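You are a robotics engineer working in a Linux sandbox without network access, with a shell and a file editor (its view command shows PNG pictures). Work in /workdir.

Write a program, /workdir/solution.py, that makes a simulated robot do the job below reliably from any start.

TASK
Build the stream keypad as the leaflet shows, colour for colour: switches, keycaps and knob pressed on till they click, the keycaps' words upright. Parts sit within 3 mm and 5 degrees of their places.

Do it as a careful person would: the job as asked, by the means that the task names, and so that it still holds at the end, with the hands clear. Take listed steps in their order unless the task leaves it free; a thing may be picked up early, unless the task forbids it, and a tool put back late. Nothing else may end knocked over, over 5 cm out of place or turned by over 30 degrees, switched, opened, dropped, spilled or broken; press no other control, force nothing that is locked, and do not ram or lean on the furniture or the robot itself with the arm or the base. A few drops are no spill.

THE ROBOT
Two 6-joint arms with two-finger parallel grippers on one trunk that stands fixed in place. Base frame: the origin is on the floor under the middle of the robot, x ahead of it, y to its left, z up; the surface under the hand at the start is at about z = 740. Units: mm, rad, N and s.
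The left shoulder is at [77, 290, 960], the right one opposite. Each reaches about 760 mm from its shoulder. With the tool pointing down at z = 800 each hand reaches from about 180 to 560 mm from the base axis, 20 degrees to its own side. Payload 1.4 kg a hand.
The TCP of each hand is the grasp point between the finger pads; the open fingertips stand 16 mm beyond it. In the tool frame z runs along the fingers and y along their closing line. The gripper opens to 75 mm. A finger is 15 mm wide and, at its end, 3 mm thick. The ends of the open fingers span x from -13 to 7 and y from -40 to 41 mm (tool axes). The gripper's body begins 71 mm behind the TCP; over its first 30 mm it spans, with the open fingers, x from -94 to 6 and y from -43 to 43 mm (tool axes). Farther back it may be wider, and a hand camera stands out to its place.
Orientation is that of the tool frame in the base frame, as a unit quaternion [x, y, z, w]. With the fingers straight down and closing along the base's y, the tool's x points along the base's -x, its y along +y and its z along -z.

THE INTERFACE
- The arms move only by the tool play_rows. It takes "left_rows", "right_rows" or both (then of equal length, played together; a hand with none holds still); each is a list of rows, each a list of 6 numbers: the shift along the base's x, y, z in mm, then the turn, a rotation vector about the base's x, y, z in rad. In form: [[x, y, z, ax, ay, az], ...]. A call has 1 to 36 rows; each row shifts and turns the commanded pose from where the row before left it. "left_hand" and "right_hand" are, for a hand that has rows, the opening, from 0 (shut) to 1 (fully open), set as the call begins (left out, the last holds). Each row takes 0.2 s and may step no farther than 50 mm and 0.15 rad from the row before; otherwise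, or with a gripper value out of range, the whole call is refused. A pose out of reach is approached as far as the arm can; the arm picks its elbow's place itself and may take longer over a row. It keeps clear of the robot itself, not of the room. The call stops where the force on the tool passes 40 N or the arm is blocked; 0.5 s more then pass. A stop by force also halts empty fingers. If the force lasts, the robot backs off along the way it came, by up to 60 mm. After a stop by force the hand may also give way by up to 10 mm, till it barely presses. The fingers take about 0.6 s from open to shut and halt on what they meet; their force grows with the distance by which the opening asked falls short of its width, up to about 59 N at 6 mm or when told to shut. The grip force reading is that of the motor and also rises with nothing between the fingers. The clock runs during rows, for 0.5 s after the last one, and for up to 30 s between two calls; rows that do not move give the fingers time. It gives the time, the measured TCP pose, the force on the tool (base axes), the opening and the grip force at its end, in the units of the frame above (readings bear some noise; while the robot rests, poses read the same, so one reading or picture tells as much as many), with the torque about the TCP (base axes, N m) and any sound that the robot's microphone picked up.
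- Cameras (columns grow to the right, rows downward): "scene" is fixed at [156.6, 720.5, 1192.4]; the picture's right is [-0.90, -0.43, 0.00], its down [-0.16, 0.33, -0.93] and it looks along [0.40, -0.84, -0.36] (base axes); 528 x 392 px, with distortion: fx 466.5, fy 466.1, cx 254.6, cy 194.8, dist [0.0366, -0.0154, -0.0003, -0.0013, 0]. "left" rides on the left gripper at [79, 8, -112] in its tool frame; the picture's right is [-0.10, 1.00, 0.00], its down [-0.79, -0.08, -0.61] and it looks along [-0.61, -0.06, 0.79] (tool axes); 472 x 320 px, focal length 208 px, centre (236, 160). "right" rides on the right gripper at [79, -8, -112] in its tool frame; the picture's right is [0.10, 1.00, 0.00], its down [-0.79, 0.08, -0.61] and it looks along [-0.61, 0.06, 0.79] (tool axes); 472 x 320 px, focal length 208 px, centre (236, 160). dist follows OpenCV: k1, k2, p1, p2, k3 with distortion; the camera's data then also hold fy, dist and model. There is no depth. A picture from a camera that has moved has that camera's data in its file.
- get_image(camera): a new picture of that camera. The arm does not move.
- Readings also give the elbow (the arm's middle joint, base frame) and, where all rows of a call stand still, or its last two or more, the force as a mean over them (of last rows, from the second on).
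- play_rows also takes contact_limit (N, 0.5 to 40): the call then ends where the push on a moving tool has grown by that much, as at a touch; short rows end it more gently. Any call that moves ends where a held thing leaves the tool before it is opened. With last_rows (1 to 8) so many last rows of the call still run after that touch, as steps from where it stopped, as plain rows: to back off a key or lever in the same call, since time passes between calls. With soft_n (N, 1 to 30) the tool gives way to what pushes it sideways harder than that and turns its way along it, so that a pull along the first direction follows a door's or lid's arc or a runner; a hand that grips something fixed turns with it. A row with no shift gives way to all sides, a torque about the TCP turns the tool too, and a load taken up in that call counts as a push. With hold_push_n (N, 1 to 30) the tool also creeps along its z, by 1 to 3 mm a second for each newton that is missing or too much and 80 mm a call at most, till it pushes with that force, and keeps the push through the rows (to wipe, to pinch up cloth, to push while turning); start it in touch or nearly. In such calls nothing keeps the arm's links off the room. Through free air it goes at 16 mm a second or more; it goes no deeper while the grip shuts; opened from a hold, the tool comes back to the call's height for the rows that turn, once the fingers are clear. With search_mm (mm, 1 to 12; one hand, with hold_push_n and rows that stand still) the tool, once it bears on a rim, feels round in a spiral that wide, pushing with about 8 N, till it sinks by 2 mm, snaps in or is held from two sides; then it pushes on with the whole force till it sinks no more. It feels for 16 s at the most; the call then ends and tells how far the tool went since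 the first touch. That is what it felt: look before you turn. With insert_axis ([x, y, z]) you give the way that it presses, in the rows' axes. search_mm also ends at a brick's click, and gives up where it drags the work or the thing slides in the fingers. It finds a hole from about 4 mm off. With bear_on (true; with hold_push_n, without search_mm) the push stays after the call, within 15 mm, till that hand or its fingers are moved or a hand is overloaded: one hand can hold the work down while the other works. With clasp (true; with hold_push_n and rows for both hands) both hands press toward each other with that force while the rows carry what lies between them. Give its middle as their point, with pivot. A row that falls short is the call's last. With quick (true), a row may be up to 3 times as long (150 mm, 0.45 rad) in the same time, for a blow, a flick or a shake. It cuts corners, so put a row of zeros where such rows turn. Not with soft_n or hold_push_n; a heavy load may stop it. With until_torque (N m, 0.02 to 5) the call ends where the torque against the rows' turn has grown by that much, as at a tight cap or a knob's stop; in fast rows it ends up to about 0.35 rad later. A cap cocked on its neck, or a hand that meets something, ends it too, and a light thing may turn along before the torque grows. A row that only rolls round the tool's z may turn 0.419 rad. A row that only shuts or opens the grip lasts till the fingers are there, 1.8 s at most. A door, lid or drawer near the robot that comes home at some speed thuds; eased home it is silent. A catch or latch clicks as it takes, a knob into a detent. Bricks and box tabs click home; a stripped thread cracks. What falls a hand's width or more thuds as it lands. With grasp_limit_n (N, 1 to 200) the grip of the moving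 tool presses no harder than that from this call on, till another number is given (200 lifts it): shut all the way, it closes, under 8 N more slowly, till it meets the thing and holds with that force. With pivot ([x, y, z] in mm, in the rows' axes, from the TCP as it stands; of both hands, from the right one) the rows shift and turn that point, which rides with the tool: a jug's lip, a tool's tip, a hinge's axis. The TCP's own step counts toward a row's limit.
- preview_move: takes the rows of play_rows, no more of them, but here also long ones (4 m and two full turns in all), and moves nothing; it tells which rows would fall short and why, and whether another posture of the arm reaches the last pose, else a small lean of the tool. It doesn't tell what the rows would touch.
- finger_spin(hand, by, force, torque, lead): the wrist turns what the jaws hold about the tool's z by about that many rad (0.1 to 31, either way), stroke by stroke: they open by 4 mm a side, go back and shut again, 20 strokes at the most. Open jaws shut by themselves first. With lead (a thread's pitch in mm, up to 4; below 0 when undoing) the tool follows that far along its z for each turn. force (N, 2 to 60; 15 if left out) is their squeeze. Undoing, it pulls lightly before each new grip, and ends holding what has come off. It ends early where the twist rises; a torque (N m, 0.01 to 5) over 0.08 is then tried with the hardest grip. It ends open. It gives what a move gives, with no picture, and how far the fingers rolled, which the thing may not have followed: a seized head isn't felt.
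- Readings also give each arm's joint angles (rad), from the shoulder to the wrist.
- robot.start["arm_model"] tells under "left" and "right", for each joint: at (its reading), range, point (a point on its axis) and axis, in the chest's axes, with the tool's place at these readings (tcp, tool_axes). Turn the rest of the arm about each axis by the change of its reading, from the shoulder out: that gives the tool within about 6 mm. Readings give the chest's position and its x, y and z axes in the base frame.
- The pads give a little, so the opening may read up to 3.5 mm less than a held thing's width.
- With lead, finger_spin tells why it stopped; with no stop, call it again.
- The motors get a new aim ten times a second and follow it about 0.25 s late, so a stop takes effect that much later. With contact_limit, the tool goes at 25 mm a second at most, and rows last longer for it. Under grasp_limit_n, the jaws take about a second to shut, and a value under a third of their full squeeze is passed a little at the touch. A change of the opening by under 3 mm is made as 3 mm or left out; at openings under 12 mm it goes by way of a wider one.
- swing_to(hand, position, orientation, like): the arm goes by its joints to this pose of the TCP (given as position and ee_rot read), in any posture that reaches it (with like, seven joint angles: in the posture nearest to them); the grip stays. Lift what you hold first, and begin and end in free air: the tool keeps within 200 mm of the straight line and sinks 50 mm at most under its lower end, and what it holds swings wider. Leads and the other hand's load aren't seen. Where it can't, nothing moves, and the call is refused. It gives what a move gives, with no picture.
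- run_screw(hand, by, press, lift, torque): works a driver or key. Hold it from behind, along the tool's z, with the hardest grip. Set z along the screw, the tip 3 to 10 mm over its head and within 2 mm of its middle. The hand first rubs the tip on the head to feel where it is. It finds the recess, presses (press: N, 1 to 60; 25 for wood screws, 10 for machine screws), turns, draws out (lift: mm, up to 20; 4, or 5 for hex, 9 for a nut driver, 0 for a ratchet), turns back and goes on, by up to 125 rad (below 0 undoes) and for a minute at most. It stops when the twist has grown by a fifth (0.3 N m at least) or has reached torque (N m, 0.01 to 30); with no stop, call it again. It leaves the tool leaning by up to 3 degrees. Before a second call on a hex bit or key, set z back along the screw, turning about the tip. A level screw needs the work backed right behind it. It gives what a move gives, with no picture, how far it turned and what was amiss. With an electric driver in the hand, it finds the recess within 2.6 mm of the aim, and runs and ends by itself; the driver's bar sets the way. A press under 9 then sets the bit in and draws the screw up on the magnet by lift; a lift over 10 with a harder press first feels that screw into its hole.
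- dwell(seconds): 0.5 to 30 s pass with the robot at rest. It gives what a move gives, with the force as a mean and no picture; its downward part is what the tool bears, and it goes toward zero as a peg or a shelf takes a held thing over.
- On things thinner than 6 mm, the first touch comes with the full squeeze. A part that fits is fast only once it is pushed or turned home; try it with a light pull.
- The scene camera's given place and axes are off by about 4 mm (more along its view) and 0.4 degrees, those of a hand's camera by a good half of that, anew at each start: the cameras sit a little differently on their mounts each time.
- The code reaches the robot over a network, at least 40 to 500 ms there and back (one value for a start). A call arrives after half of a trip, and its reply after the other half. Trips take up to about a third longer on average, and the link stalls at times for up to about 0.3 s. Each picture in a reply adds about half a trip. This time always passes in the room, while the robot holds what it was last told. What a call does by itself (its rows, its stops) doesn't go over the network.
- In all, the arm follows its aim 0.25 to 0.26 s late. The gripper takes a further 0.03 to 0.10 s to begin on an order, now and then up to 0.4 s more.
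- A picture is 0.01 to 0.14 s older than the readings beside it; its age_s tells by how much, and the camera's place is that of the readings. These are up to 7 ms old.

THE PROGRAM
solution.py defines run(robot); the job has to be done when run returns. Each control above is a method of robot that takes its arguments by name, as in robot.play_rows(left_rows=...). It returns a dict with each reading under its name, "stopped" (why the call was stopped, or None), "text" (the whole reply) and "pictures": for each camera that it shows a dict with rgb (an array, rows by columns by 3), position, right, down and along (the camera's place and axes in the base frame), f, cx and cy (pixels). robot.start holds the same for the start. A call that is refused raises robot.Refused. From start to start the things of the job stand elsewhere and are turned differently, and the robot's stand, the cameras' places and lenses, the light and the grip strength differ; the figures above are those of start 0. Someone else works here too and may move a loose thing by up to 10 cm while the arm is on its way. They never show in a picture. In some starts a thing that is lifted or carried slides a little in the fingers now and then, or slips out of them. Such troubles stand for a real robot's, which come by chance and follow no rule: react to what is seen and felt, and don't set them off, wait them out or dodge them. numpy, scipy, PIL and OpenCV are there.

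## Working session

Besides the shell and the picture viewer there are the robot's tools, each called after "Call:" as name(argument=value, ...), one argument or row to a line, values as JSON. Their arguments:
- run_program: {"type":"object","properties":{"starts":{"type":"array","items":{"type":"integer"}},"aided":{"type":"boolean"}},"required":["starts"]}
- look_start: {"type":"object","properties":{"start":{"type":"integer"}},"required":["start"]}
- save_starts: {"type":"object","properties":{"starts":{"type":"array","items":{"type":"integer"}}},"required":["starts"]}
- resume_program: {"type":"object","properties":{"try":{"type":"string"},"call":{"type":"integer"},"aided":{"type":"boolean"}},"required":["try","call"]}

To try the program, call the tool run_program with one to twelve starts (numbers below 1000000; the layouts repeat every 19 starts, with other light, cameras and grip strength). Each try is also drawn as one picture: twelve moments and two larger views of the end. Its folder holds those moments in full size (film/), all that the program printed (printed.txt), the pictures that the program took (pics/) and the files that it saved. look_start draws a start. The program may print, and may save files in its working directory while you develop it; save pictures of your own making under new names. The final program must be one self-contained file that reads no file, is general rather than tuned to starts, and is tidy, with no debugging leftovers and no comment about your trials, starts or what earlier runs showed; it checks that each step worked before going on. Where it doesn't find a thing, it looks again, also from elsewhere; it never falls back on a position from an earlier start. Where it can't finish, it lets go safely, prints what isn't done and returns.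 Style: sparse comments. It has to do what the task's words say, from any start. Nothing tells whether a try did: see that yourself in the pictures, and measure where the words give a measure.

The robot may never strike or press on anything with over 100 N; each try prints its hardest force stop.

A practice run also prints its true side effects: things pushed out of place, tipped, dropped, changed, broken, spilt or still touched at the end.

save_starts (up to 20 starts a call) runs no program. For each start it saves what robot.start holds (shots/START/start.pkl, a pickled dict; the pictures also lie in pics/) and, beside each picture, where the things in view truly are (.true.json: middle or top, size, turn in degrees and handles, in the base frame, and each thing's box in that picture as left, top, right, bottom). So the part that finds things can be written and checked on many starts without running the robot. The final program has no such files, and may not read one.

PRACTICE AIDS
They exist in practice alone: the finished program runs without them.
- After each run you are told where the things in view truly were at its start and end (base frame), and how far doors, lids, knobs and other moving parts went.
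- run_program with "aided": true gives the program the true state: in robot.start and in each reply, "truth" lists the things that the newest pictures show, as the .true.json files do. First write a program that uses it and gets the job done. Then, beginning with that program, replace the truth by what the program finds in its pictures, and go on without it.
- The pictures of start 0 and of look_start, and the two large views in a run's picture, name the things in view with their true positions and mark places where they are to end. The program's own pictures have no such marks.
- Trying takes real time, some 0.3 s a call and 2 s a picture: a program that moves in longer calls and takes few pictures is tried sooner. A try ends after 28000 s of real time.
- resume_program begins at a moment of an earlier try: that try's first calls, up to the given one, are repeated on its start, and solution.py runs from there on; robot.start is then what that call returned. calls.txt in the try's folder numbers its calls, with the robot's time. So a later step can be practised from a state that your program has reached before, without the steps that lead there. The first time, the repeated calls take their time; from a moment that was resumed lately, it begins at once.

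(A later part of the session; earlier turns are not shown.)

```bash
cd /workdir && cat src/bench.py src/cam.py
```

```text
class Bench:
    """The arms, and what is known of the board, the case, the plate and the parts."""
    SAFE = CASE_TOP + 45
    LOOKOUTS = ((440, 130, 940, -10, 22), (330, 230, 900, 0, -5), (400, 60, 880, -25, 5), (470, 230, 870, -40, 15),
                (240, 130, 880, -10, -5))

    def __init__(self, robot):
        self.robot, self.belief = robot, Belief()
        self.arms = [Arm(name, robot, self.belief) for name in ("left", "right")]
        self.plate, self.askew, self.seated = None, False, False
        self.loose, self.mounted = [], []

    def on_case(self, u, v=0.0, height=0.0):
        return placed([u, v, CASE_TOP + height], self.belief["case"]), frame(self.belief["case"])[0]

    def rim_hulls(self):
        sides = [(s * 271.5, 0, 3.5, 160) for s in (-1, 1)] + [(u, s * 156.5, 25, 3.5) for s in (-1, 1) for u in range(-250, 251, 50)]
        return [placed(box(*side, TABLE, RIM), self.belief["board"]) for side in sides]

    def case_hull(self):
        return [placed(box(0, 0, 110, 40, MAT, CASE_TOP), self.belief["case"])] if "case" in self.belief.slot else []

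    def plate_hull(self):
        pose = self.on_case(ROW) if self.seated else self.plate
        return [PLATE_BOX @ pose[1].T + pose[0]] if pose else []

    def hulls(self, loose=True):
        """The corners of the parts that are loose or mounted."""
        out = [part.points() for part in self.loose if loose]
        for colour, solid in self.mounted:
            p, R = self.on_case(SEATS[colour, solid], 0, solid.seat)
            out.append(solid.points @ R.T + p)
        return out

    def things(self, view):
        hidden = view.gripper | cover(view, self.hulls(), 2)
        out = [("board", BOARD_EDGES, hidden | cover(view, self.case_hull() + self.plate_hull(), 2))]
        if self.case_hull():
            R, t = frame(self.belief["case"])
            over = cover(view, self.plate_hull(), 2) if self.plate and self.plate[0][2] > RAILS + 3 else 0
            out.append(("case", seated_edges((view.at - t) @ R) if self.seated else CASE_EDGES, hidden | over))
        return out

    def fit(self, view, reaches=(5, 3, 2)):
        view.tally, self.belief.cov = register(self.belief, view, self.things, reaches)
        return view

    def best_fit(self, view, trials, reaches):
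        """Fits from each pair of prior and offset, and keeps what explains most."""
        b, tried = self.belief, []
        for prior, offset in trials:
            b.mean = prior
            tally, cov = register(b, view, self.things, reaches, offset)
            tried.append((sum(2 * good - seen for seen, good in tally.values()), b.mean, cov, tally))
        _, b.mean, b.cov, view.tally = max(tried, key=lambda t: t[0])
        view.arm.place_camera(view)

    def fit_anew(self, view, tries=40, reaches=(26, 16, 10, 6, 4, 3, 2)):
        """Fits a picture that may be far off, from random draws of the belief."""
        mean, root = self.belief.mean, np.linalg.cholesky(self.belief.cov)
        draws = np.random.default_rng(0).normal(size=(tries, len(mean))) @ root.T
        self.best_fit(view, [(mean, draw * min(k / 5, 1.5)) for k, draw in enumerate(draws)], reaches)

    def look(self, arm, reaches=(5, 3, 2)):
        b, view = self.belief, arm.look()
        before = b.mean.copy(), b.cov.copy()
        if not fitted(self.fit(view, reaches)):
            dbg("  refit", view.tally)
            b.mean, b.cov = before
            b.fade(arm.name + " play", 1, 2 * arm.PLAY)
            self.fit_anew(view, 10, (12, 8, 5, 3, 2))
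            dbg("  refitted", view.tally)
            if not fitted(view):
                b.mean, b.cov = before
                arm.place_camera(view)
        dbg_note(self, view)
        return view

    def check_case(self, view):
        """Finds the case again if this picture shows that it has moved."""
        if not fitted(view, "case"):
            self.find_case(self.overview(self.on_case(0)[0] + 30 * UP, view.arm))
            raise Trouble("the case is no longer where it was")

    def nudged(self, size=1.0):
        """The case and the board may have slid a little."""
        for name in ("case", "board"):
            self.belief.fade(name, 1, size * np.array([0.5, 0.5, 0.003]))

    def ground(self, points):
        R, t = frame(self.belief["board"])
        return np.where((np.abs(((points - t) @ R)[..., :2]) < (275, 160)).all(-1), MAT, TABLE)

    def blocks(self, skip=None):
        """All that stands above the table and the mat, as boxes: centres, axes and half sizes."""
        b, level = self.belief, []
        for s, pin in zip((-1, 1), PINS):
            level += [("board", s * 271.5, 0, 3.5, 160, TABLE, RIM), ("board", 0, s * 156.5, 275, 3.5, TABLE, RIM),
                      ("board", s * 48, 95, 2.5, 20, MAT, RAILS), ("case", pin, 0, 2.5, 2.5, MAT, CASE_TOP + 7)]
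        level += [("case", 0, 0, 110, 40, MAT, CASE_TOP), ("case", SHAFT, 0, 3, 3, MAT, CASE_TOP + 14)]
        if self.seated:
            level.append(("case", ROW, 0, *PLATE[:2], MAT, CASE_TOP + PLATE[2]))
        for colour, solid in self.mounted:
            top = CASE_TOP + solid.seat + min(solid.height, 12.3 if solid is SWITCH else 20)
            level.append(("case", SEATS[colour, solid], 0, solid.half - 0.5, solid.half - 0.5, MAT, top))
        out = [(placed([u, v, (low + high) / 2], b[name]), frame(b[name])[0], (du, dv, (high - low) / 2))
               for name, u, v, du, dv, low, high in level if name != skip]
        out += [(part.middle(), part.R, (part.solid.half, part.solid.half, part.solid.height / 2))
                for part in self.loose if part is not skip]
        if self.plate and skip != "plate":
            out.append((self.plate_hull()[0].mean(0), self.plate[1], (*PLATE[:2], PLATE[2] / 2)))
        return [np.array(column) for column in zip(*out)]

    def raised(self, arm, q, points):
        """The joints with the tool lifted from q as far as travel needs."""
        p, R = arm.model(q, np.zeros(3))[:2]
        rise = max(0, self.SAFE - p[2] - (points @ R[2]).min())
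        while stand_gap(p + rise * UP, R) < 20:
            rise += 10
        p, R, _ = arm.kin.forward(q)
        return arm.kin.inverse(p + rise * UP, R, q)[0]

    def travel(self, arm, p, R, opening=None, alone=True):
        """Goes up, across by the joints and down to a pose; slowly with a load."""
        other = self.arms[arm is self.arms[0]]
        if alone and not other.parked:
            self.park(other)
        if arm.adrift:
            arm.lift(20)
            arm.resume()
        points = np.vstack([gripper_points(75), arm.hold.points if arm.hold else np.zeros((0, 3))])
        pace, start, end = 18 if arm.hold else 45, arm.q, arm.joints(p, R, arm.seed(p))
        steps = int(np.abs(end - start).max() / 0.12) + 1
        path = [start]
        for q in [self.raised(arm, start + (end - start) * k / steps, points) for k in range(steps + 1)] + [end]:
            far = np.linalg.norm(arm.kin.forward(q)[0] - arm.kin.forward(path[-1])[0])
            n = int(np.ceil(max(far, np.abs(q - path[-1]).max() * 250) / pace - 0.02))
            path += list(np.linspace(path[-1], q, n + 1)[1:])
        arm.go(p, R, path + [end], opening=opening)

    def park(self, arm):
        self.travel(arm, np.array([260, arm.side * 380, 940.0]), tool_axes(0), alone=False)
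        arm.parked = True

    def lookout(self, arm, x, y, z, yaw, lean):
        self.travel(arm, np.array([x, arm.side * y, z], float), tool_axes(arm.side * yaw * DEG, lean * DEG), 75)
        return arm.look()

    def overview(self, point, arm=None):
        """Looks at the bench round a point."""
        arm = arm or min(self.arms, key=lambda arm: arm.radius(point))
        R = tool_axes(arm.bearing(point) / 2, np.clip((arm.radius(point) - 400) / 500, 0, 0.6))
        p = point - R @ [-0.33, 0, 0.94] * 230 - R @ arm.mount_at
        while stand_gap(p, R) < 20:
            p[0] += 10
        self.travel(arm, p, R, 75)
        return self.look(arm, (12, 8, 5, 3, 2))

    def calibrate(self):
        """Looks over the bench with each hand, and finds the cameras' places, the arms' errors and the flat things."""
        b, views = self.belief, []
        for arm in self.arms:
            own = [self.lookout(arm, *pose) for pose in self.LOOKOUTS]
            arm.fit_mount(own)
            views += own
        for i, view in enumerate(views):
            arm = view.arm
            arm.place_camera(view)
            b.reset(arm.name + " play", 0, arm.PLAY)
            if i == 0:
                self.find_board(view)
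            if i % len(self.LOOKOUTS) == 0:
                self.fit_anew(view)
            else:
                self.fit(view, (12, 8, 5, 3, 2))
        nearer = views[0 if b["board"][1] > 0 else len(self.LOOKOUTS)]
        self.fit(nearer)
        self.find_case(nearer)
        self.find_plate(nearer, [RAILS])
        for view in views:
            b.reset(view.arm.name + " play", 0, view.arm.PLAY)
            self.fit(view, (6, 4, 3, 2))
            dbg_note(self, view)
        self.find_plate(nearer, [RAILS])
        for arm in self.arms:
            b.reset(arm.name + " play", 0, arm.PLAY)
        return views

    def find_board(self, view):
        light = view.image.mean(2)
        table = np.percentile(light[:130], 80)
        dark = np.clip((0.75 * table - light) / (0.15 * table), -1, 1)
        _, place = seek_rectangle(view, dark, MAT, 268, 153, 30, np.arange(-110, -69, 2) * DEG)
        self.belief.reset("board", place, [40, 50, 0.1])

    def on_board(self, view, margin=-6):
        return cover(view, [placed(box(0, 0, 268 + margin, 156 + margin, MAT, CASE_TOP), self.belief["board"])]) > 0

    def find_case(self, view):
        b, inside, light = self.belief, self.on_board(view), view.image.mean(2)
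        mat = np.median(light[inside & (view.gripper == 0)])
        pale = np.clip((view.image[..., 1] - 1.3 * mat) / (0.2 * mat), -1, 1) * inside
        _, (x, y, turn) = seek_rectangle(view, pale, CASE_TOP, 109, 39, 10, np.arange(0, 180, 2) * DEG)
        trials = []
        for t, u in product((turn, turn - np.pi), (-7, 0, 7)):
            b.reset("case", (x + u * np.cos(t), y + u * np.sin(t), t), [8, 8, 0.06])
            trials.append((b.mean.copy(), 0))
        self.best_fit(view, trials, (6, 4, 3, 2))

    def plate_fit(self, view, p, R, shift, turn, askew):
        hidden = view.gripper | cover(view, self.hulls(), 2) | cover(view, self.case_hull() * int(p[2] < CASE_TOP - 8))
        return fit_plate(view, p, R, [shift, shift, *((3, 0.06, 0.06) if askew else (0.05, 0.001, 0.001)), turn], hidden)

    def find_plate(self, view, levels, margin=-6):
        """Seeks the plate lying level at these heights, and else aslant."""
        brass = np.clip((view.image @ MIXES[BRASS] - 45) / 15, -1, 1) * self.on_board(view, margin)
        brass, guesses = cv2.morphologyEx(brass.astype(np.float32), cv2.MORPH_CLOSE, np.ones((9, 9))), []
        for level in levels:
            _, place = seek_rectangle(view, brass, level + 4, *PLATE[:2], 12, np.arange(-180, 0, 3) * DEG)
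            guesses += [(placed([u, 0, level], place), frame(place)[0]) for u in range(-32, 33, 8)]
        fits = [(*self.plate_fit(view, *guess, 8, 0.06, askew), askew) for guess in guesses for askew in {False, len(levels) > 1}]
        share, p, R, self.askew = max(fits, key=lambda fit: fit[0] - 0.12 * fit[3])
        self.plate = (p, R) if share > 0.4 else None
        dbg("find plate %.2f" % share, p, rotvec(R) / DEG, self.askew, tr(self, "switch plate"))

    def seek_plate(self, near):
        """Looks for the plate from several places."""
        for shift, arm in product(([0, 0, 0], [-50, 70, 0], [-50, -70, 0]), sorted(self.arms, key=lambda arm: arm.radius(near))):
            if not self.plate:
                self.find_plate(self.overview(near + shift, arm), (TABLE, MAT, RAILS, CASE_TOP, CASE_TOP + 6), 40)
        if not self.plate:
            raise Trouble("the plate is not to be seen")

    def track_plate(self, view):
        share, p, R = self.plate_fit(view, *self.plate, 3, 0.03, self.askew)
        dbg("  plate %.2f" % share, p - self.plate[0], rotvec(R @ self.plate[1].T) / DEG, view.tally)
        self.plate = (p, R) if share > 0.3 else None
        if not self.plate:
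            raise Trouble("the plate is no longer where it was")


def fitted(view, *names):
    """Whether the edges in view, of these things or of all, lie where they should."""
    seen, good = np.sum([view.tally[name] for name in names or view.tally], 0)
    return good >= 0.5 * seen - 10


def gap(points, blocks):
    """The least distance from the points to the boxes; below 0 inside."""
    centres, axes, halves = blocks
    out = np.abs((points - centres[:, None]) @ axes) - halves[:, None]
    return (np.linalg.norm(np.maximum(out, 0), axis=2) + np.minimum(out.max(2), 0)).min()


class View:
    """A picture with the place of its camera: axes holds the picture's right, down and along as columns."""

    def __init__(self, pic):
        self.rgb = np.ascontiguousarray(pic["rgb"])
        self.size = np.array(self.rgb.shape[1::-1])
        self.image = self.rgb.astype(np.float32)
        self.f = np.array([pic["f"], pic.get("fy", pic["f"])], float)
        self.c = np.array([pic["cx"], pic["cy"]], float) - 0.5
        self.at = np.array(pic["position"], float)
        u, _, vt = np.linalg.svd(np.array([pic["right"], pic["down"], pic["along"]], float).T)
        self.axes = u @ vt

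    def pixel(self, points):
        q = (np.asarray(points, float) - self.at) @ self.axes
        return q[..., :2] / np.maximum(q[..., 2:], 1.0) * self.f + self.c

    def ray(self, pixels):
        xy = (np.asarray(pixels, float) - self.c) / self.f
        return np.concatenate([xy, np.ones_like(xy[..., :1])], -1) @ self.axes.T

    def on_level(self, pixels, z):
        d = self.ray(pixels)
        return self.at + d * ((z - self.at[2]) / np.minimum(d[..., 2:], -1e-3))
```

```bash
cd /workdir && cat src/solid.py src/word.py
```

```text
class Solid:
    """A stack of convex pieces about z, each given as rings of half width and height. The fingers take it down to
    low above its bottom; over the case its bottom meets its seat's rim at entry and clicks home at seat."""

    def __init__(self, name, sides, pieces, grey, rests, width, low, entry, seat):
        self.name, self.sides, self.width, self.low, self.entry, self.seat = name, sides, width, low, entry, seat
        turns = (np.arange(sides) + 0.5) * 2 * np.pi / sides
        corner = np.c_[np.cos(turns), np.sin(turns)] / (np.cos(np.pi / 4) if sides == 4 else 1)
        points, self.faces, self.span, self.grey, i = [], [], [], [], np.arange(sides)
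        for number, rings in enumerate(pieces):
            first, n = len(points), len(self.faces)
            points += [(*(c * half), z) for half, z in rings for c in corner]
            self.faces += [first + i[::-1], first + sides * (len(rings) - 1) + i]
            for ring in range(first, first + sides * (len(rings) - 1), sides):
                self.faces += [ring + np.array([k, (k + 1) % sides, (k + 1) % sides + sides, k + sides]) for k in i]
            self.span += [(rings[0][1] + rings[-1][1]) / 2] * (len(self.faces) - n)
            self.grey += [number in grey] * (len(self.faces) - n)
        self.word = len(self.faces) if name == "keycap" else None
        for column in (self.faces, self.span, self.grey) if self.word else ():
            column.append(column[1])
        self.points, self.span, self.grey = np.array(points), np.array(self.span), np.array(self.grey)
        self.rests = np.array(rests) * DEG
        a, b, c = (self.points[[f[k] for f in self.faces]] for k in range(3))
        self.normals = np.cross(b - a, c - b)
        self.normals /= np.linalg.norm(self.normals, axis=1, keepdims=True) + 1e-9
        self.levels = (self.normals * a).sum(1)
        self.half, self.height = max(half for rings in pieces for half, _ in rings), self.points[:, 2].max()
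        self.middle = UP * self.height / 2

    def showing(self, eye):
        """The faces that look toward eye, from the back to the front."""
        order = np.argsort(-np.abs(self.span - eye[2]), kind="stable")
        return order[(self.normals @ eye > self.levels)[order]]


SWITCH = Solid("switch", 4, [[(7, 0), (7, 4.8)], [(7.65, 4.8), (7.65, 5.6)], [(7.27, 5.6), (7.05, 11.6), (6.1, 12.3)],
                             [(3.4, 12.3), (3.4, 12.5)], [(1.3, 12.5), (1.3, 16.7)]], (0, 3), (0, 97), 14.2, 7.3, 5.0, 0.0)
KEYCAP = Solid("keycap", 4, [[(8.75, 0), (7.45, 11)]], (), (0, 97, 180), 16.8, 3.2, 16.5, 12.0)
KNOB = Solid("knob", 16, [[(11.3, 0), (11.3, 15.6), (10.4, 16.7)]], (), (0, 90, 180), 21.2, 6.0, 14.0, 2.0)
LEAFLET = ([(c, SWITCH, u) for c, u in zip(("red", "yellow", "blue", "green", "purple", "orange"), SOCKETS)]
           + [(c, KEYCAP, u) for c, u in zip(("white", "green", "orange", "red", "blue", "yellow"), SOCKETS)]
           + [("teal", KNOB, SHAFT)])
SEATS = {(colour, solid): u for colour, solid, u in LEAFLET}


HUES = {"red": 1, "orange": 21, "yellow": 45, "green": 135, "teal": 178, "blue": 221, "purple": 272}


def tinted(image, colour):
    """How clearly each pixel has one of the HUES, from 0 to 1."""
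    hue, saturation, value = cv2.split(cv2.cvtColor(image, cv2.COLOR_RGB2HSV))
    off = np.abs((hue[..., None] - np.float32(list(HUES.values())) + 180) % 360 - 180)
    own = (off.argmin(-1) == list(HUES).index(colour)) & (off.min(-1) < 28)
    return own * np.clip((value * (saturation - 0.24) - 2) / (0.14 * value + 2), 0, 1)


class Part:
    """A small part: p is the middle of its bottom, and a keycap's word stands upright along its y."""

    def __init__(self, colour, p):
        self.colour, self.p, self.R, self.solid, self.known = colour, np.array(p, float), np.eye(3), KNOB, False
        self.word, self.tries = np.zeros(4), 0

    def __str__(self):
        return "%s %s" % (self.colour, self.solid.name)

    def middle(self):
        return self.p + self.R @ self.solid.middle

    def points(self):
        return self.solid.points @ self.R.T + self.p


class Patch:
    """The piece of a picture round a part of some colour, with which drawings of a solid are compared."""
    FINE = 3

    def __init__(self, view, colour, middle, hidden, radius=15):
        pixels = view.pixel(middle + radius * np.r_[view.axes.T, -view.axes.T])
        self.low = np.floor(pixels.min(0) - 4).astype(int).clip(0, view.size - 8)
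        high = np.ceil(pixels.max(0) + 4).astype(int).clip(self.low + 8, view.size)
        window = np.s_[self.low[1]:high[1], self.low[0]:high[0]]
        self.view, self.image, self.free = view, view.image[window], (hidden[window] == 0).astype(np.float32)
        self.colour, self.white, self.scale = colour, colour == "white", view.f[0] / np.linalg.norm(middle - view.at)
        light = np.log(self.image.min(2) + 8)
        bright = np.clip((light - np.median(light) - 0.1) / 0.2, 0, 1)
        own = np.zeros_like(light) if self.white else tinted(self.image, colour) * self.free
        tint = np.einsum("yx,yxc->c", own, self.image) + 1e-3
        self.tint, self.plain = tint / tint.max(), self.free * (1 - cv2.dilate(own, None))
        if self.white:
            bright = cv2.morphologyEx(bright, cv2.MORPH_CLOSE, np.ones((5, 5)))
            gains = 0.3 * bright, 2 * bright - 1
        else:
            gains = 2 * own - 1, own + np.maximum(own, bright) - 1
        self.gains = (np.dstack(gains) * self.free[..., None]).astype(np.float32)

    def match(self, solid, p, R, reach):
        """The pixel shift at which the solid's sides and top best cover its colour, and the area that they explain."""
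        top = solid.normals @ R[2] > 0.6
        shades = np.c_[~solid.grey & ~top, ~solid.grey & top, top * 0, top * 0] * 255
        drawn, n = self.draw(solid, p, R, shades)[..., :2] / 255, int(reach * self.scale)
        score = cv2.matchTemplate(np.pad(self.gains, ((n, n), (n, n), (0, 0))), drawn, cv2.TM_CCORR)
        return np.array(cv2.minMaxLoc(score)[3]) - n, score.max() / self.scale ** 2

    def draw(self, solid, p, R, colours):
        h, w = self.free.shape
        canvas = np.zeros((h * self.FINE, w * self.FINE, 4), np.uint8)

        def project(points):
            pixels = self.view.pixel(points @ R.T + p) - self.low
            return np.round(((pixels + 0.5) * self.FINE - 0.5).clip(-2000, 2000) * 16).astype(np.int32)

        corners = project(solid.points)
        for k in solid.showing((self.view.at - p) @ R):
            for face in project(bars(self.colour)) if k == solid.word else [corners[solid.faces[k]]]:
                cv2.fillConvexPoly(canvas, face, colours[k].tolist(), shift=4)
        canvas = cv2.resize(canvas.astype(np.float32), (w, h), interpolation=cv2.INTER_AREA)
        return cv2.GaussianBlur(canvas, (5, 5), 0.7)

    def allowed(self, colours, grey, glossy):
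        """The nearest colours that faces can have: grey, or the part's tint with some glare."""
        light = colours.mean(1, keepdims=True)
        if self.white:
            return light + (colours - light).clip(-0.1 * light, 0.1 * light)
        chroma = self.tint - self.tint.mean()
        share = (colours @ chroma / (chroma @ chroma + 1e-6))[:, None]
        full = light / self.tint.mean()
        share = share.clip(full * np.where(grey | glossy, 0, 0.7)[:, None], full * np.where(grey, 0.15, 1.4)[:, None])
        return light + share * chroma

    def paint(self, solid, p, R, weight, spread):
        """Finds the colours of the faces and of the ground that best explain the picture."""
        faces = solid.showing((self.view.at - p) @ R)
        shares = []
        for k in range(0, len(faces), 4):
            colours = np.zeros((len(solid.faces), 4))
            colours[faces[k:k + 4], np.arange(len(faces[k:k + 4]))] = 255
            shares.append(self.draw(solid, p, R, colours) / 255)
        shares = np.concatenate(shares, 2)[..., :len(faces)]
        self.filled = shares.sum(2)
        outside = self.plain * (1 - self.filled).clip(0, 1) ** 12 + 1e-6
        stack = np.dstack([self.image * outside[..., None], outside])
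        stack = cv2.GaussianBlur(stack, (0, 0), spread) + 0.01 * cv2.blur(stack, (31, 31))
        self.ground = stack[..., :3] / stack[..., 3:]
        A, w = shares.reshape(-1, len(faces)), weight.reshape(-1, 1)
        rest = (self.image - (1 - self.filled[..., None]) * self.ground).reshape(-1, 3)
        mean = (w * self.filled.reshape(-1, 1) * rest).sum(0) / ((w.ravel() * self.filled.ravel() ** 2).sum() + 1e-6)
        best = np.linalg.solve(A.T @ (A * w) + 0.3 * np.eye(len(faces)), A.T @ (rest * w) + 0.3 * mean).clip(1, 255)
        self.colours = np.tile(np.r_[mean, 255], (len(solid.faces), 1))
        glossy = (solid.normals[faces] @ R[2] > 0.6) | (faces == solid.word)
        self.colours[faces, :3] = self.allowed(best, solid.grey[faces], glossy)

    def miss(self, solid, p, R):
        drawn = self.draw(solid, p, R, self.colours)
        return self.image - drawn[..., :3] - (1 - drawn[..., 3:] / 255) * self.ground


class Fit:
    """A solid that rests on a floor, fitted to patches. It moves along ways, each a shift and a turn of one
    standard deviation, and has a place of its own in each patch, within slack."""

    def __init__(self, patches, solid, middle, R, floor, ways, slack=4.0):
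        self.patches, self.solid, self.floor, self.axes, self.doubt = patches, solid, floor, R, 0
        self.first, self.weights = np.tile(middle, (len(patches), 1)), [patch.free for patch in patches]
        self.x, self.ways = np.zeros(len(ways) + 2 * len(patches)), np.zeros((len(patches), len(ways) + 2 * len(patches), 6))
        self.ways[:, :len(ways)] = ways
        for i in range(len(patches)):
            self.ways[i, len(ways) + 2 * i:][:2] = np.eye(6)[:2] * slack

    def pose(self, i, probe=0):
        d = self.x @ self.ways[i] + probe
        R = rot(d[3:]) @ self.axes
        p = self.first[i] + d[:3] - R @ self.solid.middle
        return np.r_[p[:2], self.floor - (self.solid.points @ R[2]).min()], R

    def align(self, reach):
        self.areas = []
        for i, patch in enumerate(self.patches):
            p, R = self.pose(i)
            shift, area = patch.match(self.solid, p, R, reach)
            middle = p + R @ self.solid.middle
            self.first[i] += patch.view.on_level(patch.view.pixel(middle) + shift, middle[2]) - middle
            self.areas.append(area)
        self.area = np.mean(self.areas)
        return self

    def read(self):
        """The word's scores for each quarter turn."""
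        if self.solid is not KEYCAP:
            return np.zeros(4)
        return sum(read_word(patch.view, patch.colour, *self.pose(i))[0] for i, patch in enumerate(self.patches))

    def turn_to_word(self):
        self.axes = self.axes @ rot(UP * self.read().argmax() * np.pi / 2)
        return self

    def refine(self, rounds):
        probes = np.diag([0.3, 0.3, 0.3, 0.04, 0.04, 0.04])
        for k in range(rounds + 1):
            A, b, self.cost, self.gain = np.eye(len(self.x)), self.x.copy(), 0, []
            for i, (patch, ways) in enumerate(zip(self.patches, self.ways)):
                patch.paint(self.solid, *self.pose(i), self.weights[i], 4.0 if k < rounds / 2 else 2.5)
                miss = patch.miss(self.solid, *self.pose(i))
                size, bare = ((d ** 2).sum(2) / (0.15 * patch.image.mean() + 6) ** 2 for d in (miss, patch.image - patch.ground))
                self.gain.append(float((patch.free * np.log((1 + bare) / (1 + size))).sum()) / patch.scale ** 2)
                self.weights[i] = patch.free / (1 + size / 3)
                self.cost += float((patch.free * np.log1p(size)).sum()) / patch.scale ** 2 / len(self.patches)
                if k < rounds:
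                    used = probes[np.abs(ways).max(0) > 0]
                    J = [(patch.miss(self.solid, *self.pose(i, e)) - patch.miss(self.solid, *self.pose(i, -e))).ravel()
                         / (2 * e.sum()) for e in used]
                    J = ways @ np.sign(used).T @ J / 25
                    Jw = J * np.repeat(self.weights[i].ravel(), 3)
                    A, b = A + Jw @ J.T, b + Jw @ miss.ravel() / 25
            if k < rounds:
                step = 1.4 * np.linalg.solve(A, b)
                self.x = self.x - step / max(1, np.linalg.norm(step @ self.ways * [1, 1, 1, 8, 8, 8], axis=1).max() / 1.5)
        self.poses = [self.pose(i) for i in range(len(self.patches))]
        self.p, self.R = np.mean([p for p, _ in self.poses], 0), self.poses[0][1]
        self.word = self.read()
        self.merit = self.align(0).area - 0.1 * self.cost - self.doubt + 80 * max(self.word[0] / len(self.patches) - 0.5, 0)
        return self


WORDS = {"white": "MIC", "green": "CAM", "orange": "GAME", "red": "LIVE", "blue": "CHAT", "yellow": "CLIP"}
BOW = [(61, 13), (53, 7), (38, 5), (21, 9), (12, 22), (11, 36), (12, 50), (21, 63), (38, 67), (53, 64), (61, 56)]
LETTERS = {"A": (72, [(8, 3), (36, 68), (64, 3)], [(20, 22), (52, 22)]),
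           "C": (72, BOW),
           "E": (67, [(58, 6), (14, 6), (14, 66), (56, 66)], [(14, 37), (53, 37)]),
           "G": (78, [(45, 32), (66, 32), (66, 14)] + BOW[1:]),
           "H": (72, [(14, 3), (14, 68)], [(58, 3), (58, 68)], [(14, 37), (58, 37)]),
           "I": (28, [(14, 3), (14, 68)]),
           "L": (61, [(14, 68), (14, 6), (54, 6)]),
           "M": (83, [(13, 3), (13, 67), (20, 67), (41, 5), (63, 67), (70, 67), (70, 3)]),
           "P": (67, [(14, 3), (14, 66), (44, 66), (55, 59), (55, 40), (44, 32), (14, 32)]),
           "T": (54, [(23, 3), (23, 66)], [(-1, 66), (48, 66)]),
           "V": (67, [(7, 68), (33, 3), (60, 68)])}
PALE, GRAIN, WORD_HEIGHT = ("green", "red", "blue"), 0.25, 11.4


@lru_cache(None)
def bars(colour):
    """The strokes of a keycap's word as rectangles on its top."""
    word, out = WORDS[colour], []
    width, half = sum(LETTERS[letter][0] for letter in word), 8 if colour in PALE else 6
    left = -width / 2
    for letter in word:
        for stroke in LETTERS[letter][1:]:
            stroke = np.array(stroke) + (left, -36)
            for a, b in zip(stroke, stroke[1:]):
                along = unit(b - a) * half
                side = along[::-1] * (-1, 1)
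                out.append([a - along / 2 - side, b + along / 2 - side, b + along / 2 + side, a - along / 2 + side])
        left += LETTERS[letter][0]
    return np.insert(np.array(out) * 12.9 / width, 2, WORD_HEIGHT, axis=2)


@lru_cache(None)
def lettering(colour):
    """The word as it is printed on a keycap, with a pixel for each GRAIN and its rows running up."""
    canvas = np.zeros((640, 640), np.uint8)
    for bar in bars(colour):
        cv2.fillConvexPoly(canvas, np.int32(bar[:, :2] * 10 / GRAIN + 320), 255)
    return cv2.resize(canvas.astype(np.float32), (64, 64), interpolation=cv2.INTER_AREA) * (1 if colour in PALE else -1)


def read_word(view, colour, p, R, reach=7):
    """How well the word fits a keycap's top for each quarter turn of the keycap, and at which shifts."""
    top, scores, shifts = p + R[:, 2] * WORD_HEIGHT, np.zeros(4), np.zeros((4, 3))
    grid = np.stack(np.meshgrid(*[(np.arange(-n - reach, n + reach) + 0.5) * GRAIN for n in (25, 12)]), -1)
    for turn in range(4) if unit(view.at - top) @ R[:, 2] > 0.3 else ():
        axes = (R @ rot(UP * turn * np.pi / 2))[:, :2].T
        pixels = view.pixel(top + grid @ axes)
        inner = pixels[reach:-reach, reach:-reach]
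        if sample(view.fingers, inner).any() or inner.min() < 0 or inner[..., 0].max() > view.size[0]:
            return scores * 0, shifts
        spread = np.exp(-((inner[4:21, 17:34] - inner[12, 25]) ** 2).sum(-1) / 0.8)
        pattern = cv2.filter2D(lettering(colour), -1, spread / spread.sum())[20:-20, 7:-7]
        _, fit, _, at = cv2.minMaxLoc(cv2.matchTemplate(sample(view.image, pixels).mean(2), pattern, cv2.TM_CCOEFF_NORMED))
        scores[turn], shifts[turn] = -np.log(1.02 - max(fit, 0) ** 2), (np.array(at) - reach) * GRAIN @ axes
    return scores, shifts
```

```bash
cd /workdir && cat src/edges.py src/flat.py; cat lg.py t12.py t14.py ed.py lib2.py
```

```text
LIGHT, GREEN, BRASS = range(3)
MIXES = np.array([[1 / 3, 1 / 3, 1 / 3], [-0.5, 1, -0.5], [0.7, 0.3, -1]], np.float32)
TIP = 14.1


def sample(image, pixels):
    shape = pixels.shape[:-1]
    if not pixels.size:
        return np.zeros(shape + image.shape[2:], image.dtype)
    flat = np.ascontiguousarray(pixels.reshape(shape[0], -1, 2), np.float32)
    out = cv2.remap(image, flat, None, cv2.INTER_LINEAR, borderMode=cv2.BORDER_REPLICATE)
    return out.reshape(shape + image.shape[2:])


def edge(a, b, channel, step, line=False, sigma=0.35):
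    """Samples on a level edge, with the higher value on its left seen from above; a line is a thin bright stripe.
    Columns: point, direction, channel, line, sigma in pixels."""
    a, b = np.array(a, float), np.array(b, float)
    length = np.linalg.norm(b - a)
    n = max(1, int(length / step))
    t = (np.arange(n)[:, None] + 0.5) / n
    return np.c_[a + t * (b - a), np.tile(np.r_[(b - a) / length, channel, line, sigma], (n, 1))]


def outline(u, v, a, b, z, channel, step, trim=1.5, **kw):
    """The four edges of a rectangle of half sides a and b; z may differ for front, right, back and left."""
    c = np.array([(u - a, v - b), (u + a, v - b), (u + a, v + b), (u - a, v + b)], float)
    out = []
    for i, h in enumerate(np.broadcast_to(z, 4)):
        p, q = c[i], c[(i + 1) % 4]
        d = (q - p) / np.linalg.norm(q - p) * trim
        out.append(edge([*(p + d), h], [*(q - d), h], channel, step, **kw))
    return np.vstack(out)


def flipped(edges):
    return edges * [1, 1, 1, -1, -1, -1, 1, 1, 1]


def moved(edges, R, t):
    return np.c_[edges[:, :3] @ R.T + t, edges[:, 3:6] @ R.T, edges[:, 6:]]


def find_edges(view, edges, reach, hidden):
    """Seeks each sample across its edge. Gives the pixel found, the normal and a weight (0 where none is found)."""
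    at = view.pixel(edges[:, :3])
    along = view.pixel(edges[:, :3] + edges[:, 3:6]) - at
    along /= np.linalg.norm(along, axis=1, keepdims=True) + 1e-9
    normal = np.c_[-along[:, 1], along[:, 0]]
    half = int(np.ceil(2 * reach)) + 6
    s = np.arange(-half, half + 1) / 2
    grid = at[:, None] + s[None, :, None] * normal[:, None]
    rgb = sum(sample(view.image, grid + k * along[:, None]) for k in (-2, -1, 0, 1, 2)) / 5
    value = np.einsum("nsc,nc->ns", rgb, MIXES[edges[:, 6].astype(int)])
    step = gaussian_filter1d(value, 1.5, axis=1, order=1, mode="nearest") * -4.5
    stripe = gaussian_filter1d(value, 2.0, axis=1, order=2, mode="nearest") * -16
    reply = np.where(edges[:, 7:8] > 0, stripe, step)
    blocked = sample(hidden, grid) > 0
    blocked |= (grid < 2).any(-1) | (grid > view.size - 3).any(-1)
    blocked = maximum_filter1d(blocked.view(np.uint8), 7, axis=1) > 0
    peak = (reply > np.roll(reply, 1, 1)) & (reply >= np.roll(reply, -1, 1)) & (np.abs(s) <= reach) & ~blocked
    score = np.where(peak, reply * np.exp(-0.5 * (s / reach) ** 2), -1)
    k = np.clip(score.argmax(1), 1, 2 * half - 1)
    i = np.arange(len(k))
    a, b, c = reply[i, k - 1], reply[i, k], reply[i, k + 1]
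    offset = s[k] + 0.25 * (c - a) / np.maximum(2 * b - a - c, 1e-6)
    seen = ~blocked[:, half] & ((edges[:, :3] - view.at) @ view.axes[:, 2] > 25)
    found = seen & (score[i, k] > 0) & (b > np.where(edges[:, 7] > 0, 2.0, 5.0))
    weight = found / (edges[:, 8] ** 2 + (2.0 / np.maximum(b, 1)) ** 2)
    return at + np.where(found, offset, 0)[:, None] * normal, normal, weight, seen


def pixel_rate(view, points, normal):
    """How the pixel moves along the normal as the point moves."""
    q = (points - view.at) @ view.axes
    z = np.maximum(q[:, 2], 1.0)
    g = normal * view.f / z[:, None]
    return np.c_[g, -(g * q[:, :2]).sum(1) / z] @ view.axes.T


def finger_edges(width):
    corners = np.array([(6.5, 7.45, -15), (5.9, 2.7, TIP), (5.9, 0, TIP), (-6.1, 0, TIP), (-31, 0.8, -15)])
    out = []
    for side in (-1, 1):
        c = (corners + [0, width / 2, 0]) * [1, side, 1]
        for i, step in enumerate((3.5, 2, 2.9, 6)):
            out.append(edge(*c[i:i + 2][::-side], LIGHT, step))
    return np.vstack(out)


def finger_hulls(width):
    tip = [(5.9, 0, TIP), (5.9, 2.7, TIP), (-6.1, 0, TIP), (-6.1, 2.7, TIP)]
    knee = [(6.5, 0, -15), (6.5, 7.5, -15), (-31, 0, -15), (-31, 5, -15)]
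    base = [(9, 0, -66), (9, 27, -66), (9, 24, -52), (-90, 0, -60)]
    return [(np.array(part, float) + [0, width / 2, 0]) * [1, side, 1]
            for side in (-1, 1) for part in (tip + knee, knee + base)]


def cover(view, hulls, grow=0):
    mask = np.zeros(view.size[::-1], np.uint8)
    for points in hulls:
        if ((points - view.at) @ view.axes[:, 2]).min() > 5:
            hull = cv2.convexHull(np.round(np.clip(view.pixel(points), -2000, 2000) * 8).astype(np.int32))
            cv2.fillConvexPoly(mask, hull, 255, shift=3)
    return cv2.dilate(mask, np.ones((2 * grow + 1,) * 2, np.uint8))


def box(u, v, a, b, low, high):
    return np.array([(u + i * a, v + j * b, z) for i in (-1, 1) for j in (-1, 1) for z in (low, high)], float)


@lru_cache(None)
def gripper_points(opening):
    """Points over the fingers, the body and the camera, in the tool's axes."""
    points = [*product((63, 79, 95), range(-24, 25, 12), (-130, -114, -98)), *box(-44, 0, 50, 45, -100, -71)]
    for z in (TIP + 1, 12, 9, 6, 2, -3, -9, -15, -27, -40, -55):
        back, front, thick = (np.interp(z, (-66, -15, TIP), v) for v in ((-90, -31, -6.1), (9, 6.5, 5.9), (27, 7.5, 2.7)))
        points += product(np.linspace(back, front, 5 if z > 0 else 8), np.outer((-1, 1), (opening / 2, opening / 2 + thick)).flat, [z])
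    return np.array(points)


def stand_gap(p, R):
    """How far the camera and the gripper's body are from the robot's stand."""
    centres = np.array([(79, 0, -112), (-44, 0, -85)]) @ R.T + p
    return (np.linalg.norm(np.maximum(centres[:, ::2] - (161, 835), 0), axis=1) - (36, 92)).min()


TABLE, MAT, RIM, CASE_TOP = 740.0, 749.0, 757.0, 769.1
ROW, PITCH, SHAFT = -17.5, 24.0, 88.0
PLATE, HOLE, RAILS = (86.0, 14.0, 5.0), 7.1, 757.0
SOCKETS, PINS = ROW + PITCH * (np.arange(6) - 2.5), (ROW - 78, ROW + 78)

BOARD_EDGES = np.vstack(
    [flipped(outline(0, -0.5, 268.2, 153, MAT, LIGHT, 10, trim=5, sigma=0.6))]
    + [edge((u, -148, MAT), (u, 148, MAT), LIGHT, 12, line=True) for u in range(-250, 251, 50)]
    + [edge((-262, v, MAT), (262, v, MAT), LIGHT, 12, line=True) for v in range(-100, 101, 50)])
CASE_OUTLINE = outline(0, 0, 108.9, 38.9, CASE_TOP, LIGHT, 6, trim=5, sigma=0.8)
CASE_EDGES = np.vstack([CASE_OUTLINE, outline(ROW, 0, 86.55, 16.4, CASE_TOP, GREEN, 4)]
                       + [outline(u, 0, 6.75, 6.75, CASE_TOP, LIGHT, 4, line=True) for u in SOCKETS])
PLATE_BOX = box(0, 0, *PLATE[:2], 0, PLATE[2])


def frame(place):
    return rot([0, 0, place[2]]), np.array([place[0], place[1], 0.0])


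def facing(axes):
    """Of a thing's two like turns, the one whose y points away from the robot."""
    return axes @ rot(UP * np.pi * (axes[0, 1] < 0))


def placed(points, place):
    R, t = frame(place)
    return np.asarray(points, float) @ R.T + t


def plate_edges(eye):
    """The plate's outline, which is vague where a side shows, and the rims that hide a hole's wall from eye."""
    (a, b, thick), out = PLATE, []
    corners = [(-a, -b), (a, -b), (a, b), (-a, b)]
    for i, near in enumerate((eye[1] < -b, eye[0] > a, eye[1] > b, eye[0] < -a)):
        z = thick * (0.5 if near else 1)
        out.append(edge((*corners[i], z), (*corners[i - 3], z), BRASS, 4, sigma=1.5 if near else 0.35)[1:-1])
    for u in SOCKETS - ROW:
        rim = flipped(outline(u, 0, HOLE, HOLE, thick, BRASS, 3, trim=2.5))
        near = [eye[1] < -HOLE, eye[0] > u + HOLE, eye[1] > HOLE, eye[0] < u - HOLE]
        out.append(rim[np.repeat(near, len(rim) // 4)])
    return np.vstack(out)


def seated_edges(eye):
    """The case with the plate on it, which hides the far edge of the circuit board."""
    side = np.sign(eye[1])
    near = edge((ROW + 84 * side, 16.4 * side, CASE_TOP), (ROW - 84 * side, 16.4 * side, CASE_TOP), GREEN, 4)
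    seat = [ROW, 0, CASE_TOP]
    return np.vstack([CASE_OUTLINE, near, moved(plate_edges(eye - seat), np.eye(3), seat)])


def usable(edges, reach):
    """Thin lines are sought only from close by, vague edges only from afar."""
    return edges[((edges[:, 7] == 0) | (reach < 4.5)) & ((edges[:, 8] < 1.2) | (reach > 2.5))]


def seek_rectangle(view, score, z, a, b, band, turns):
    """The best place for a level rectangle of half sides a and b that scores higher than its surround."""
    cell = 4.0 if a > 150 else 2.0
    x, y = np.meshgrid(np.arange(150, 900, cell), np.arange(-500, 600, cell))
    points = np.stack([x, y, np.full_like(x, z)], -1)
    pixels = view.pixel(points)
    known = (sample(view.gripper, pixels) == 0) & (pixels > 1).all(-1) & (pixels < view.size - 2).all(-1)
    level = sample(score.astype(np.float32), pixels) * known
    n = int((np.hypot(a, b) + band) / cell)
    dx, dy = np.meshgrid(*[np.arange(-n, n + 1) * cell] * 2)
    best = (-np.inf, None)
    for turn in turns:
        c, s = np.cos(turn), np.sin(turn)
        out = np.maximum(np.abs(c * dx + s * dy) - a, np.abs(c * dy - s * dx) - b)
        kernel = np.where(np.abs(out) < band, -np.sign(out), 0).astype(np.float32)
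        reply = cv2.filter2D(level, -1, kernel / np.abs(kernel).sum(), borderType=cv2.BORDER_CONSTANT)
        k = np.unravel_index(reply.argmax(), reply.shape)
        if reply[k] > best[0]:
            best = (float(reply[k]), np.array([x[k], y[k], turn]))
    return best


def register(belief, view, things, reaches, offset=0):
    """Corrects the belief by the edges in one picture. things(view) lists name, edges and mask for each thing.
    Gives, for each, how many samples were in view and how many of them fit."""
    arm, prior, info = view.arm, belief.mean.copy(), np.linalg.inv(belief.cov)
    own = slice(belief.slot[arm.name].start, belief.slot[arm.name + " play"].stop)
    belief.mean = prior + offset
    for reach in reaches:
        arm.place_camera(view)
        found = []
        for name, edges, hidden in things(view):
            edges = usable(edges, reach)
            sight = view.at - placed(edges[:, :3], belief[name])
            edges = edges[sight[:, 2] > 0.17 * np.linalg.norm(sight, axis=1)]
            found.append((name, edges, *find_edges(view, moved(edges, *frame(belief[name])), reach, hidden)))
        loose = max(1.0, reach / 2.5)
        for _ in range(4):
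            rate = arm.place_camera(view)
            A, b, tally = info.copy(), info @ (belief.mean - prior), {}
            for name, edges, pixels, normal, weight, seen in found:
                points = placed(edges[:, :3], belief[name])
                miss = ((view.pixel(points) - pixels) * normal).sum(1)
                g = pixel_rate(view, points, normal)
                J = np.zeros((len(g), len(prior)))
                J[:, own] = -np.c_[g, np.cross(points - view.p, g)] @ rate
                J[:, belief.slot[name]] = np.c_[g[:, :2], np.cross(points - frame(belief[name])[1], g)[:, 2]]
                w = 0.25 * weight / loose ** 2 / (1 + (miss / (0.7 * loose)) ** 2) ** 2
                A += J.T @ (J * w[:, None])
                b += J.T @ (w * miss)
                tally[name] = (int(seen.sum()), int(((np.abs(miss) < 0.8) & (weight > 0)).sum()))
            belief.mean = belief.mean - np.linalg.solve(A, b)
    arm.place_camera(view)
    view.found = found
    return tally, np.linalg.inv(A)


def fit_plate(view, p, R, sigma, hidden, reaches=(6, 4, 3, 2)):
    """The share of the plate's edges that fit one picture, and its pose in all six ways."""
    x, sigma = np.zeros(6), np.array(sigma, float)
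    for reach in reaches:
        S = rot(x[3:]) @ R
        edges = usable(plate_edges((view.at - p - x[:3]) @ S), reach)
        pixels, normal, weight, seen = find_edges(view, moved(edges, S, p + x[:3]), reach, hidden)
        loose = max(1.0, reach / 2.5)
        for _ in range(4):
            arms = edges[:, :3] @ (rot(x[3:]) @ R).T
            miss = ((view.pixel(arms + p + x[:3]) - pixels) * normal).sum(1)
            g = pixel_rate(view, arms + p + x[:3], normal)
            J = np.c_[g, np.cross(arms, g)]
            w = 0.25 * weight / loose ** 2 / (1 + (miss / (0.7 * loose)) ** 2) ** 2
            x -= np.linalg.solve(J.T @ (J * w[:, None]) + np.diag(sigma ** -2), J.T @ (w * miss) + x / sigma ** 2)
    return ((np.abs(miss) < 0.8) & (weight > 0)).sum() / (seen.sum() + 15), p + x[:3], rot(x[3:]) @ R
import pickle,sys,glob,numpy as np
np.set_printoptions(precision=1,suppress=True,linewidth=200)
L=pickle.load(open(glob.glob(f'runs/{sys.argv[1]}*/log.pkl')[0],'rb'))['log']
n0=int(open(glob.glob(f'runs/{sys.argv[1]}*/out.txt')[0]).read().split('RESUME ')[1].split()[0]) if 'RESUME ' in open(glob.glob(f'runs/{sys.argv[1]}*/out.txt')[0]).read() else 0
a,b=int(sys.argv[2]),int(sys.argv[3])
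for i,(n,kw,r) in enumerate(L,n0+1):
    if not a<=i<=b: continue
    if n=='get_image': print(i,'img',r.get('heard','')); continue
    for h in ('left','right'):
        if h+'_rows' in kw or kw.get('hand')==h:
            rows=np.array(kw.get(h+'_rows',np.zeros((1,6))))
            print(i,h[0],len(rows),rows.sum(0)*[1,1,1,57,57,57],{k:round(v,2) for k,v in kw.items() if 'rows' not in k} or '','->',r[h+'_position'],'F',r[h+'_force'],'w',r[h+'_gripper_width'],'q',r[h+'_joint angles'],r['stopped'] or '',r.get('heard',''))
# show fits: t12.py run n n n run n n ...
from lib2 import *
SOL={'switch':SWITCH,'keycap':KEYCAP,'knob':KNOB}
ims=[]
for a in sys.argv[1:]:
    if '_' in a: M=metas(a); continue
    m=M[int(a)]; v=view_of(m); c,s,p,R=m['fit']; P=Patch(v,c,p+R@SOL[s].middle,v.fingers,22); P.solid,P.p,P.R=SOL[s],p,R
    im=show(P,3); raw=cv2.resize(P.image[:,:,::-1].astype(np.uint8),im.shape[1::-1],interpolation=cv2.INTER_CUBIC); cv2.putText(raw,a,(3,14),0,.5,(0,255,255),1); ims+=[raw,im]
tile(ims,'v/a.png',8,170)
# commanded (sum of rows) minus measured joints, over time
from lib2 import *
run,hand,a,b,step=sys.argv[1],sys.argv[2],int(sys.argv[3]),int(sys.argv[4]),int(sys.argv[5])
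L=pickle.load(open(f'runs/{run}/log.pkl','rb'))['log']; st=pickle.load(open('shots/%d/start.pkl'%(int(run.split('start')[1])%19),'rb'))
K=Kinematics(st['arm_model'][hand],np.array(st['chest position'])); q=np.array(st[hand+'_joint angles'])[K.use]; p,R,_=K.forward(q); k=0
for i,(n,kw,r) in enumerate(L,1):
    if n=='swing_to' and kw['hand']==hand: p,R=np.array(kw['position']),Rotation.from_quat(kw['orientation']).as_matrix()
    if hand+'_rows' not in kw: continue
    for row in kw[hand+'_rows']: p=p+row[:3]; R=rot(row[3:])@R
    q=np.array(r[hand+'_joint angles'])[K.use]
    if r['stopped']: p,R,_=K.forward(q)
    extra=[l for l in r['text'].split('\n') if not l.startswith(('left','right','chest','time','heard'))]
    k+=1
    if a<=i<=b and (k%step==0 or extra): print(i,len(kw[hand+'_rows']),r[hand+'_position'],'cmd-meas',p-r[hand+'_position'],'dq',np.round((K.inverse(p,R,q)[0]-q)*1000).astype(int),r[hand+'_force'],str(extra)[:150] if extra else '')
def sub(f,*pairs):
    f='/workdir/src/'+f+'.py'; s=open(f).read()
    for a,b in zip(pairs[::2],pairs[1::2]):
        assert s.count(a)==1,(f,a,s.count(a)); s=s.replace(a,b)
    open(f,'w').write(s)
def between(f,a,b,new):
    f='/workdir/src/'+f+'.py'; s=open(f).read(); assert s.count(a)==1,(a,s.count(a)); i=s.index(a); j=s.index(b,i+1) if b else len(s)
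    open(f,'w').write(s[:i]+new+s[j:])
import os; os.environ["OMP_NUM_THREADS"]=os.environ["OPENBLAS_NUM_THREADS"]="1"
import pickle,sys,glob,json,os,io,time
_cwd=os.getcwd(); os.chdir('/tmp')
for f in open('/workdir/order.txt').read().split(): exec(compile(open(f'/workdir/src/{f}.py').read(),f'/workdir/src/{f}.py','exec'))
os.chdir(_cwd)
from mont import mont
dbg=print
def revive(v):
    v.image=v.rgb.astype(np.float32); return v
def close(run):
    d=load(glob.glob(f'/workdir/runs/{run}/close.pkl')[0])
    for v in d['views']+[o[3] for o in d['out']]: revive(v)
    return d
def crop(v,p,r=30,gamma=0.75):
    c=np.round(v.pixel(p)).astype(int).clip(0,[471,319]); im=cv2.copyMakeBorder(v.rgb[:,:,::-1],r,r,r,r,0)[c[1]:c[1]+2*r,c[0]:c[0]+2*r]
    return np.clip((im/255.)**gamma*275,0,255).astype(np.uint8)
def show(P,s=5):
    im=P.image
    a=cv2.resize(np.clip((im[:,:,::-1]/255)**.75*275,0,255).astype(np.uint8),None,fx=s,fy=s,interpolation=cv2.INTER_CUBIC)
    px=((P.view.pixel(P.solid.points@P.R.T+P.p)-P.low+.5)*s-.5)
    b=a.copy()
    for k in P.solid.showing((P.view.at-P.p)@P.R):
        q=np.round(px[P.solid.faces[k]]*8).astype(np.int32); mk=np.zeros(a.shape[:2],np.uint8); cv2.fillConvexPoly(mk,q,255,shift=3); b[mk>0]=a[mk>0]
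        cv2.polylines(b,[q],True,(255,0,255),1,cv2.LINE_AA,3)
    return b
def tile(ims,out,cols,n=150):
    mont([cv2.resize(i,None,fx=n/max(i.shape),fy=n/max(i.shape),interpolation=cv2.INTER_AREA) for i in ims],out,cols,1)
KIND={'keypad switch':SWITCH,'stream keycap':KEYCAP,'volume knob':KNOB}
def overlay(B,v,s=2,rows=230):
    im=cv2.resize(v.rgb[:rows,:,::-1],None,fx=s,fy=s,interpolation=cv2.INTER_CUBIC)
    for name,edges,pixels,normal,weight,seen in v.found:
        px=v.pixel(placed(edges[:,:3],B.belief[name])); miss=np.abs(((px-pixels)*normal).sum(1))
        for p,m,w,sn in zip(px,miss,weight,seen):
            if sn: cv2.circle(im,tuple(int(x) for x in np.round(((p+.5)*s-.5)*8)),9,(0,255,0) if m<.8 and w>0 else (0,0,255),-1,cv2.LINE_AA,3)
    return im
def metas(run):
    d=glob.glob(f'/workdir/runs/{run}*')[0]; M=pickle.load(open(d+'/log.pkl','rb'))['metas']
    fs=[f for f in sorted(glob.glob(d+'/pics/*.png'),key=lambda f:int(f.split('/')[-1].split('_')[0])) if not f.split('/')[-1].startswith('000')]
    L=pickle.load(open(d+'/log.pkl','rb'))['log']; txt=open(d+'/out.txt').read(); n0=int(txt.split('RESUME ')[1].split()[0]) if 'RESUME ' in txt else 0
    ns=[i for i,(n,_,_) in enumerate(L,n0+1) if n=='get_image']; fs=fs[len(fs)-len(ns):]; F=dict(zip(ns,fs))
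    for m in M: m['file']=F[m['n']]
    return {m['n']:m for m in M}
def view_of(m):
    v=View.__new__(View); v.rgb=cv2.imread(m['file'])[:,:,::-1].copy(); v.image=v.rgb.astype(np.float32); v.size=np.array([472,320])
    for k in ('at','axes','f','c','p','R','width'): setattr(v,k,m[k])
    v.fingers=cover(v,[h@v.R.T+v.p for h in finger_hulls(v.width)],1); v.fingers[218:]=255; v.gripper=cv2.dilate(v.fingers,np.ones((7,7),np.uint8)); v.meta=m
    return v
def drawn(m,s=1.6,rows=230):
    v=view_of(m); im=cv2.resize(v.rgb[:rows,:,::-1],None,fx=s,fy=s,interpolation=cv2.INTER_CUBIC); P=m['places']
    E=[placed(BOARD_EDGES[:,:3],P['board'])]+([placed(CASE_EDGES[:,:3],P['case'])] if 'case' in P else [])
    if m['plate'][0]=='loose': E.append(placed(outline(0,0,86,14,m['plate'][1]+5,0,4)[:,:3],P['plate']))
    E=np.vstack(E); E=E[(E-v.at)@v.axes[:,2]>20]
    for p in v.pixel(E): cv2.circle(im,tuple(int(x) for x in np.round(((p.clip(-99,999)+.5)*s-.5)*8)),7,(255,0,255),-1,cv2.LINE_AA,3)
    cv2.putText(im,str(m['n']),(4,18),0,.6,(0,255,255),2); return im
```

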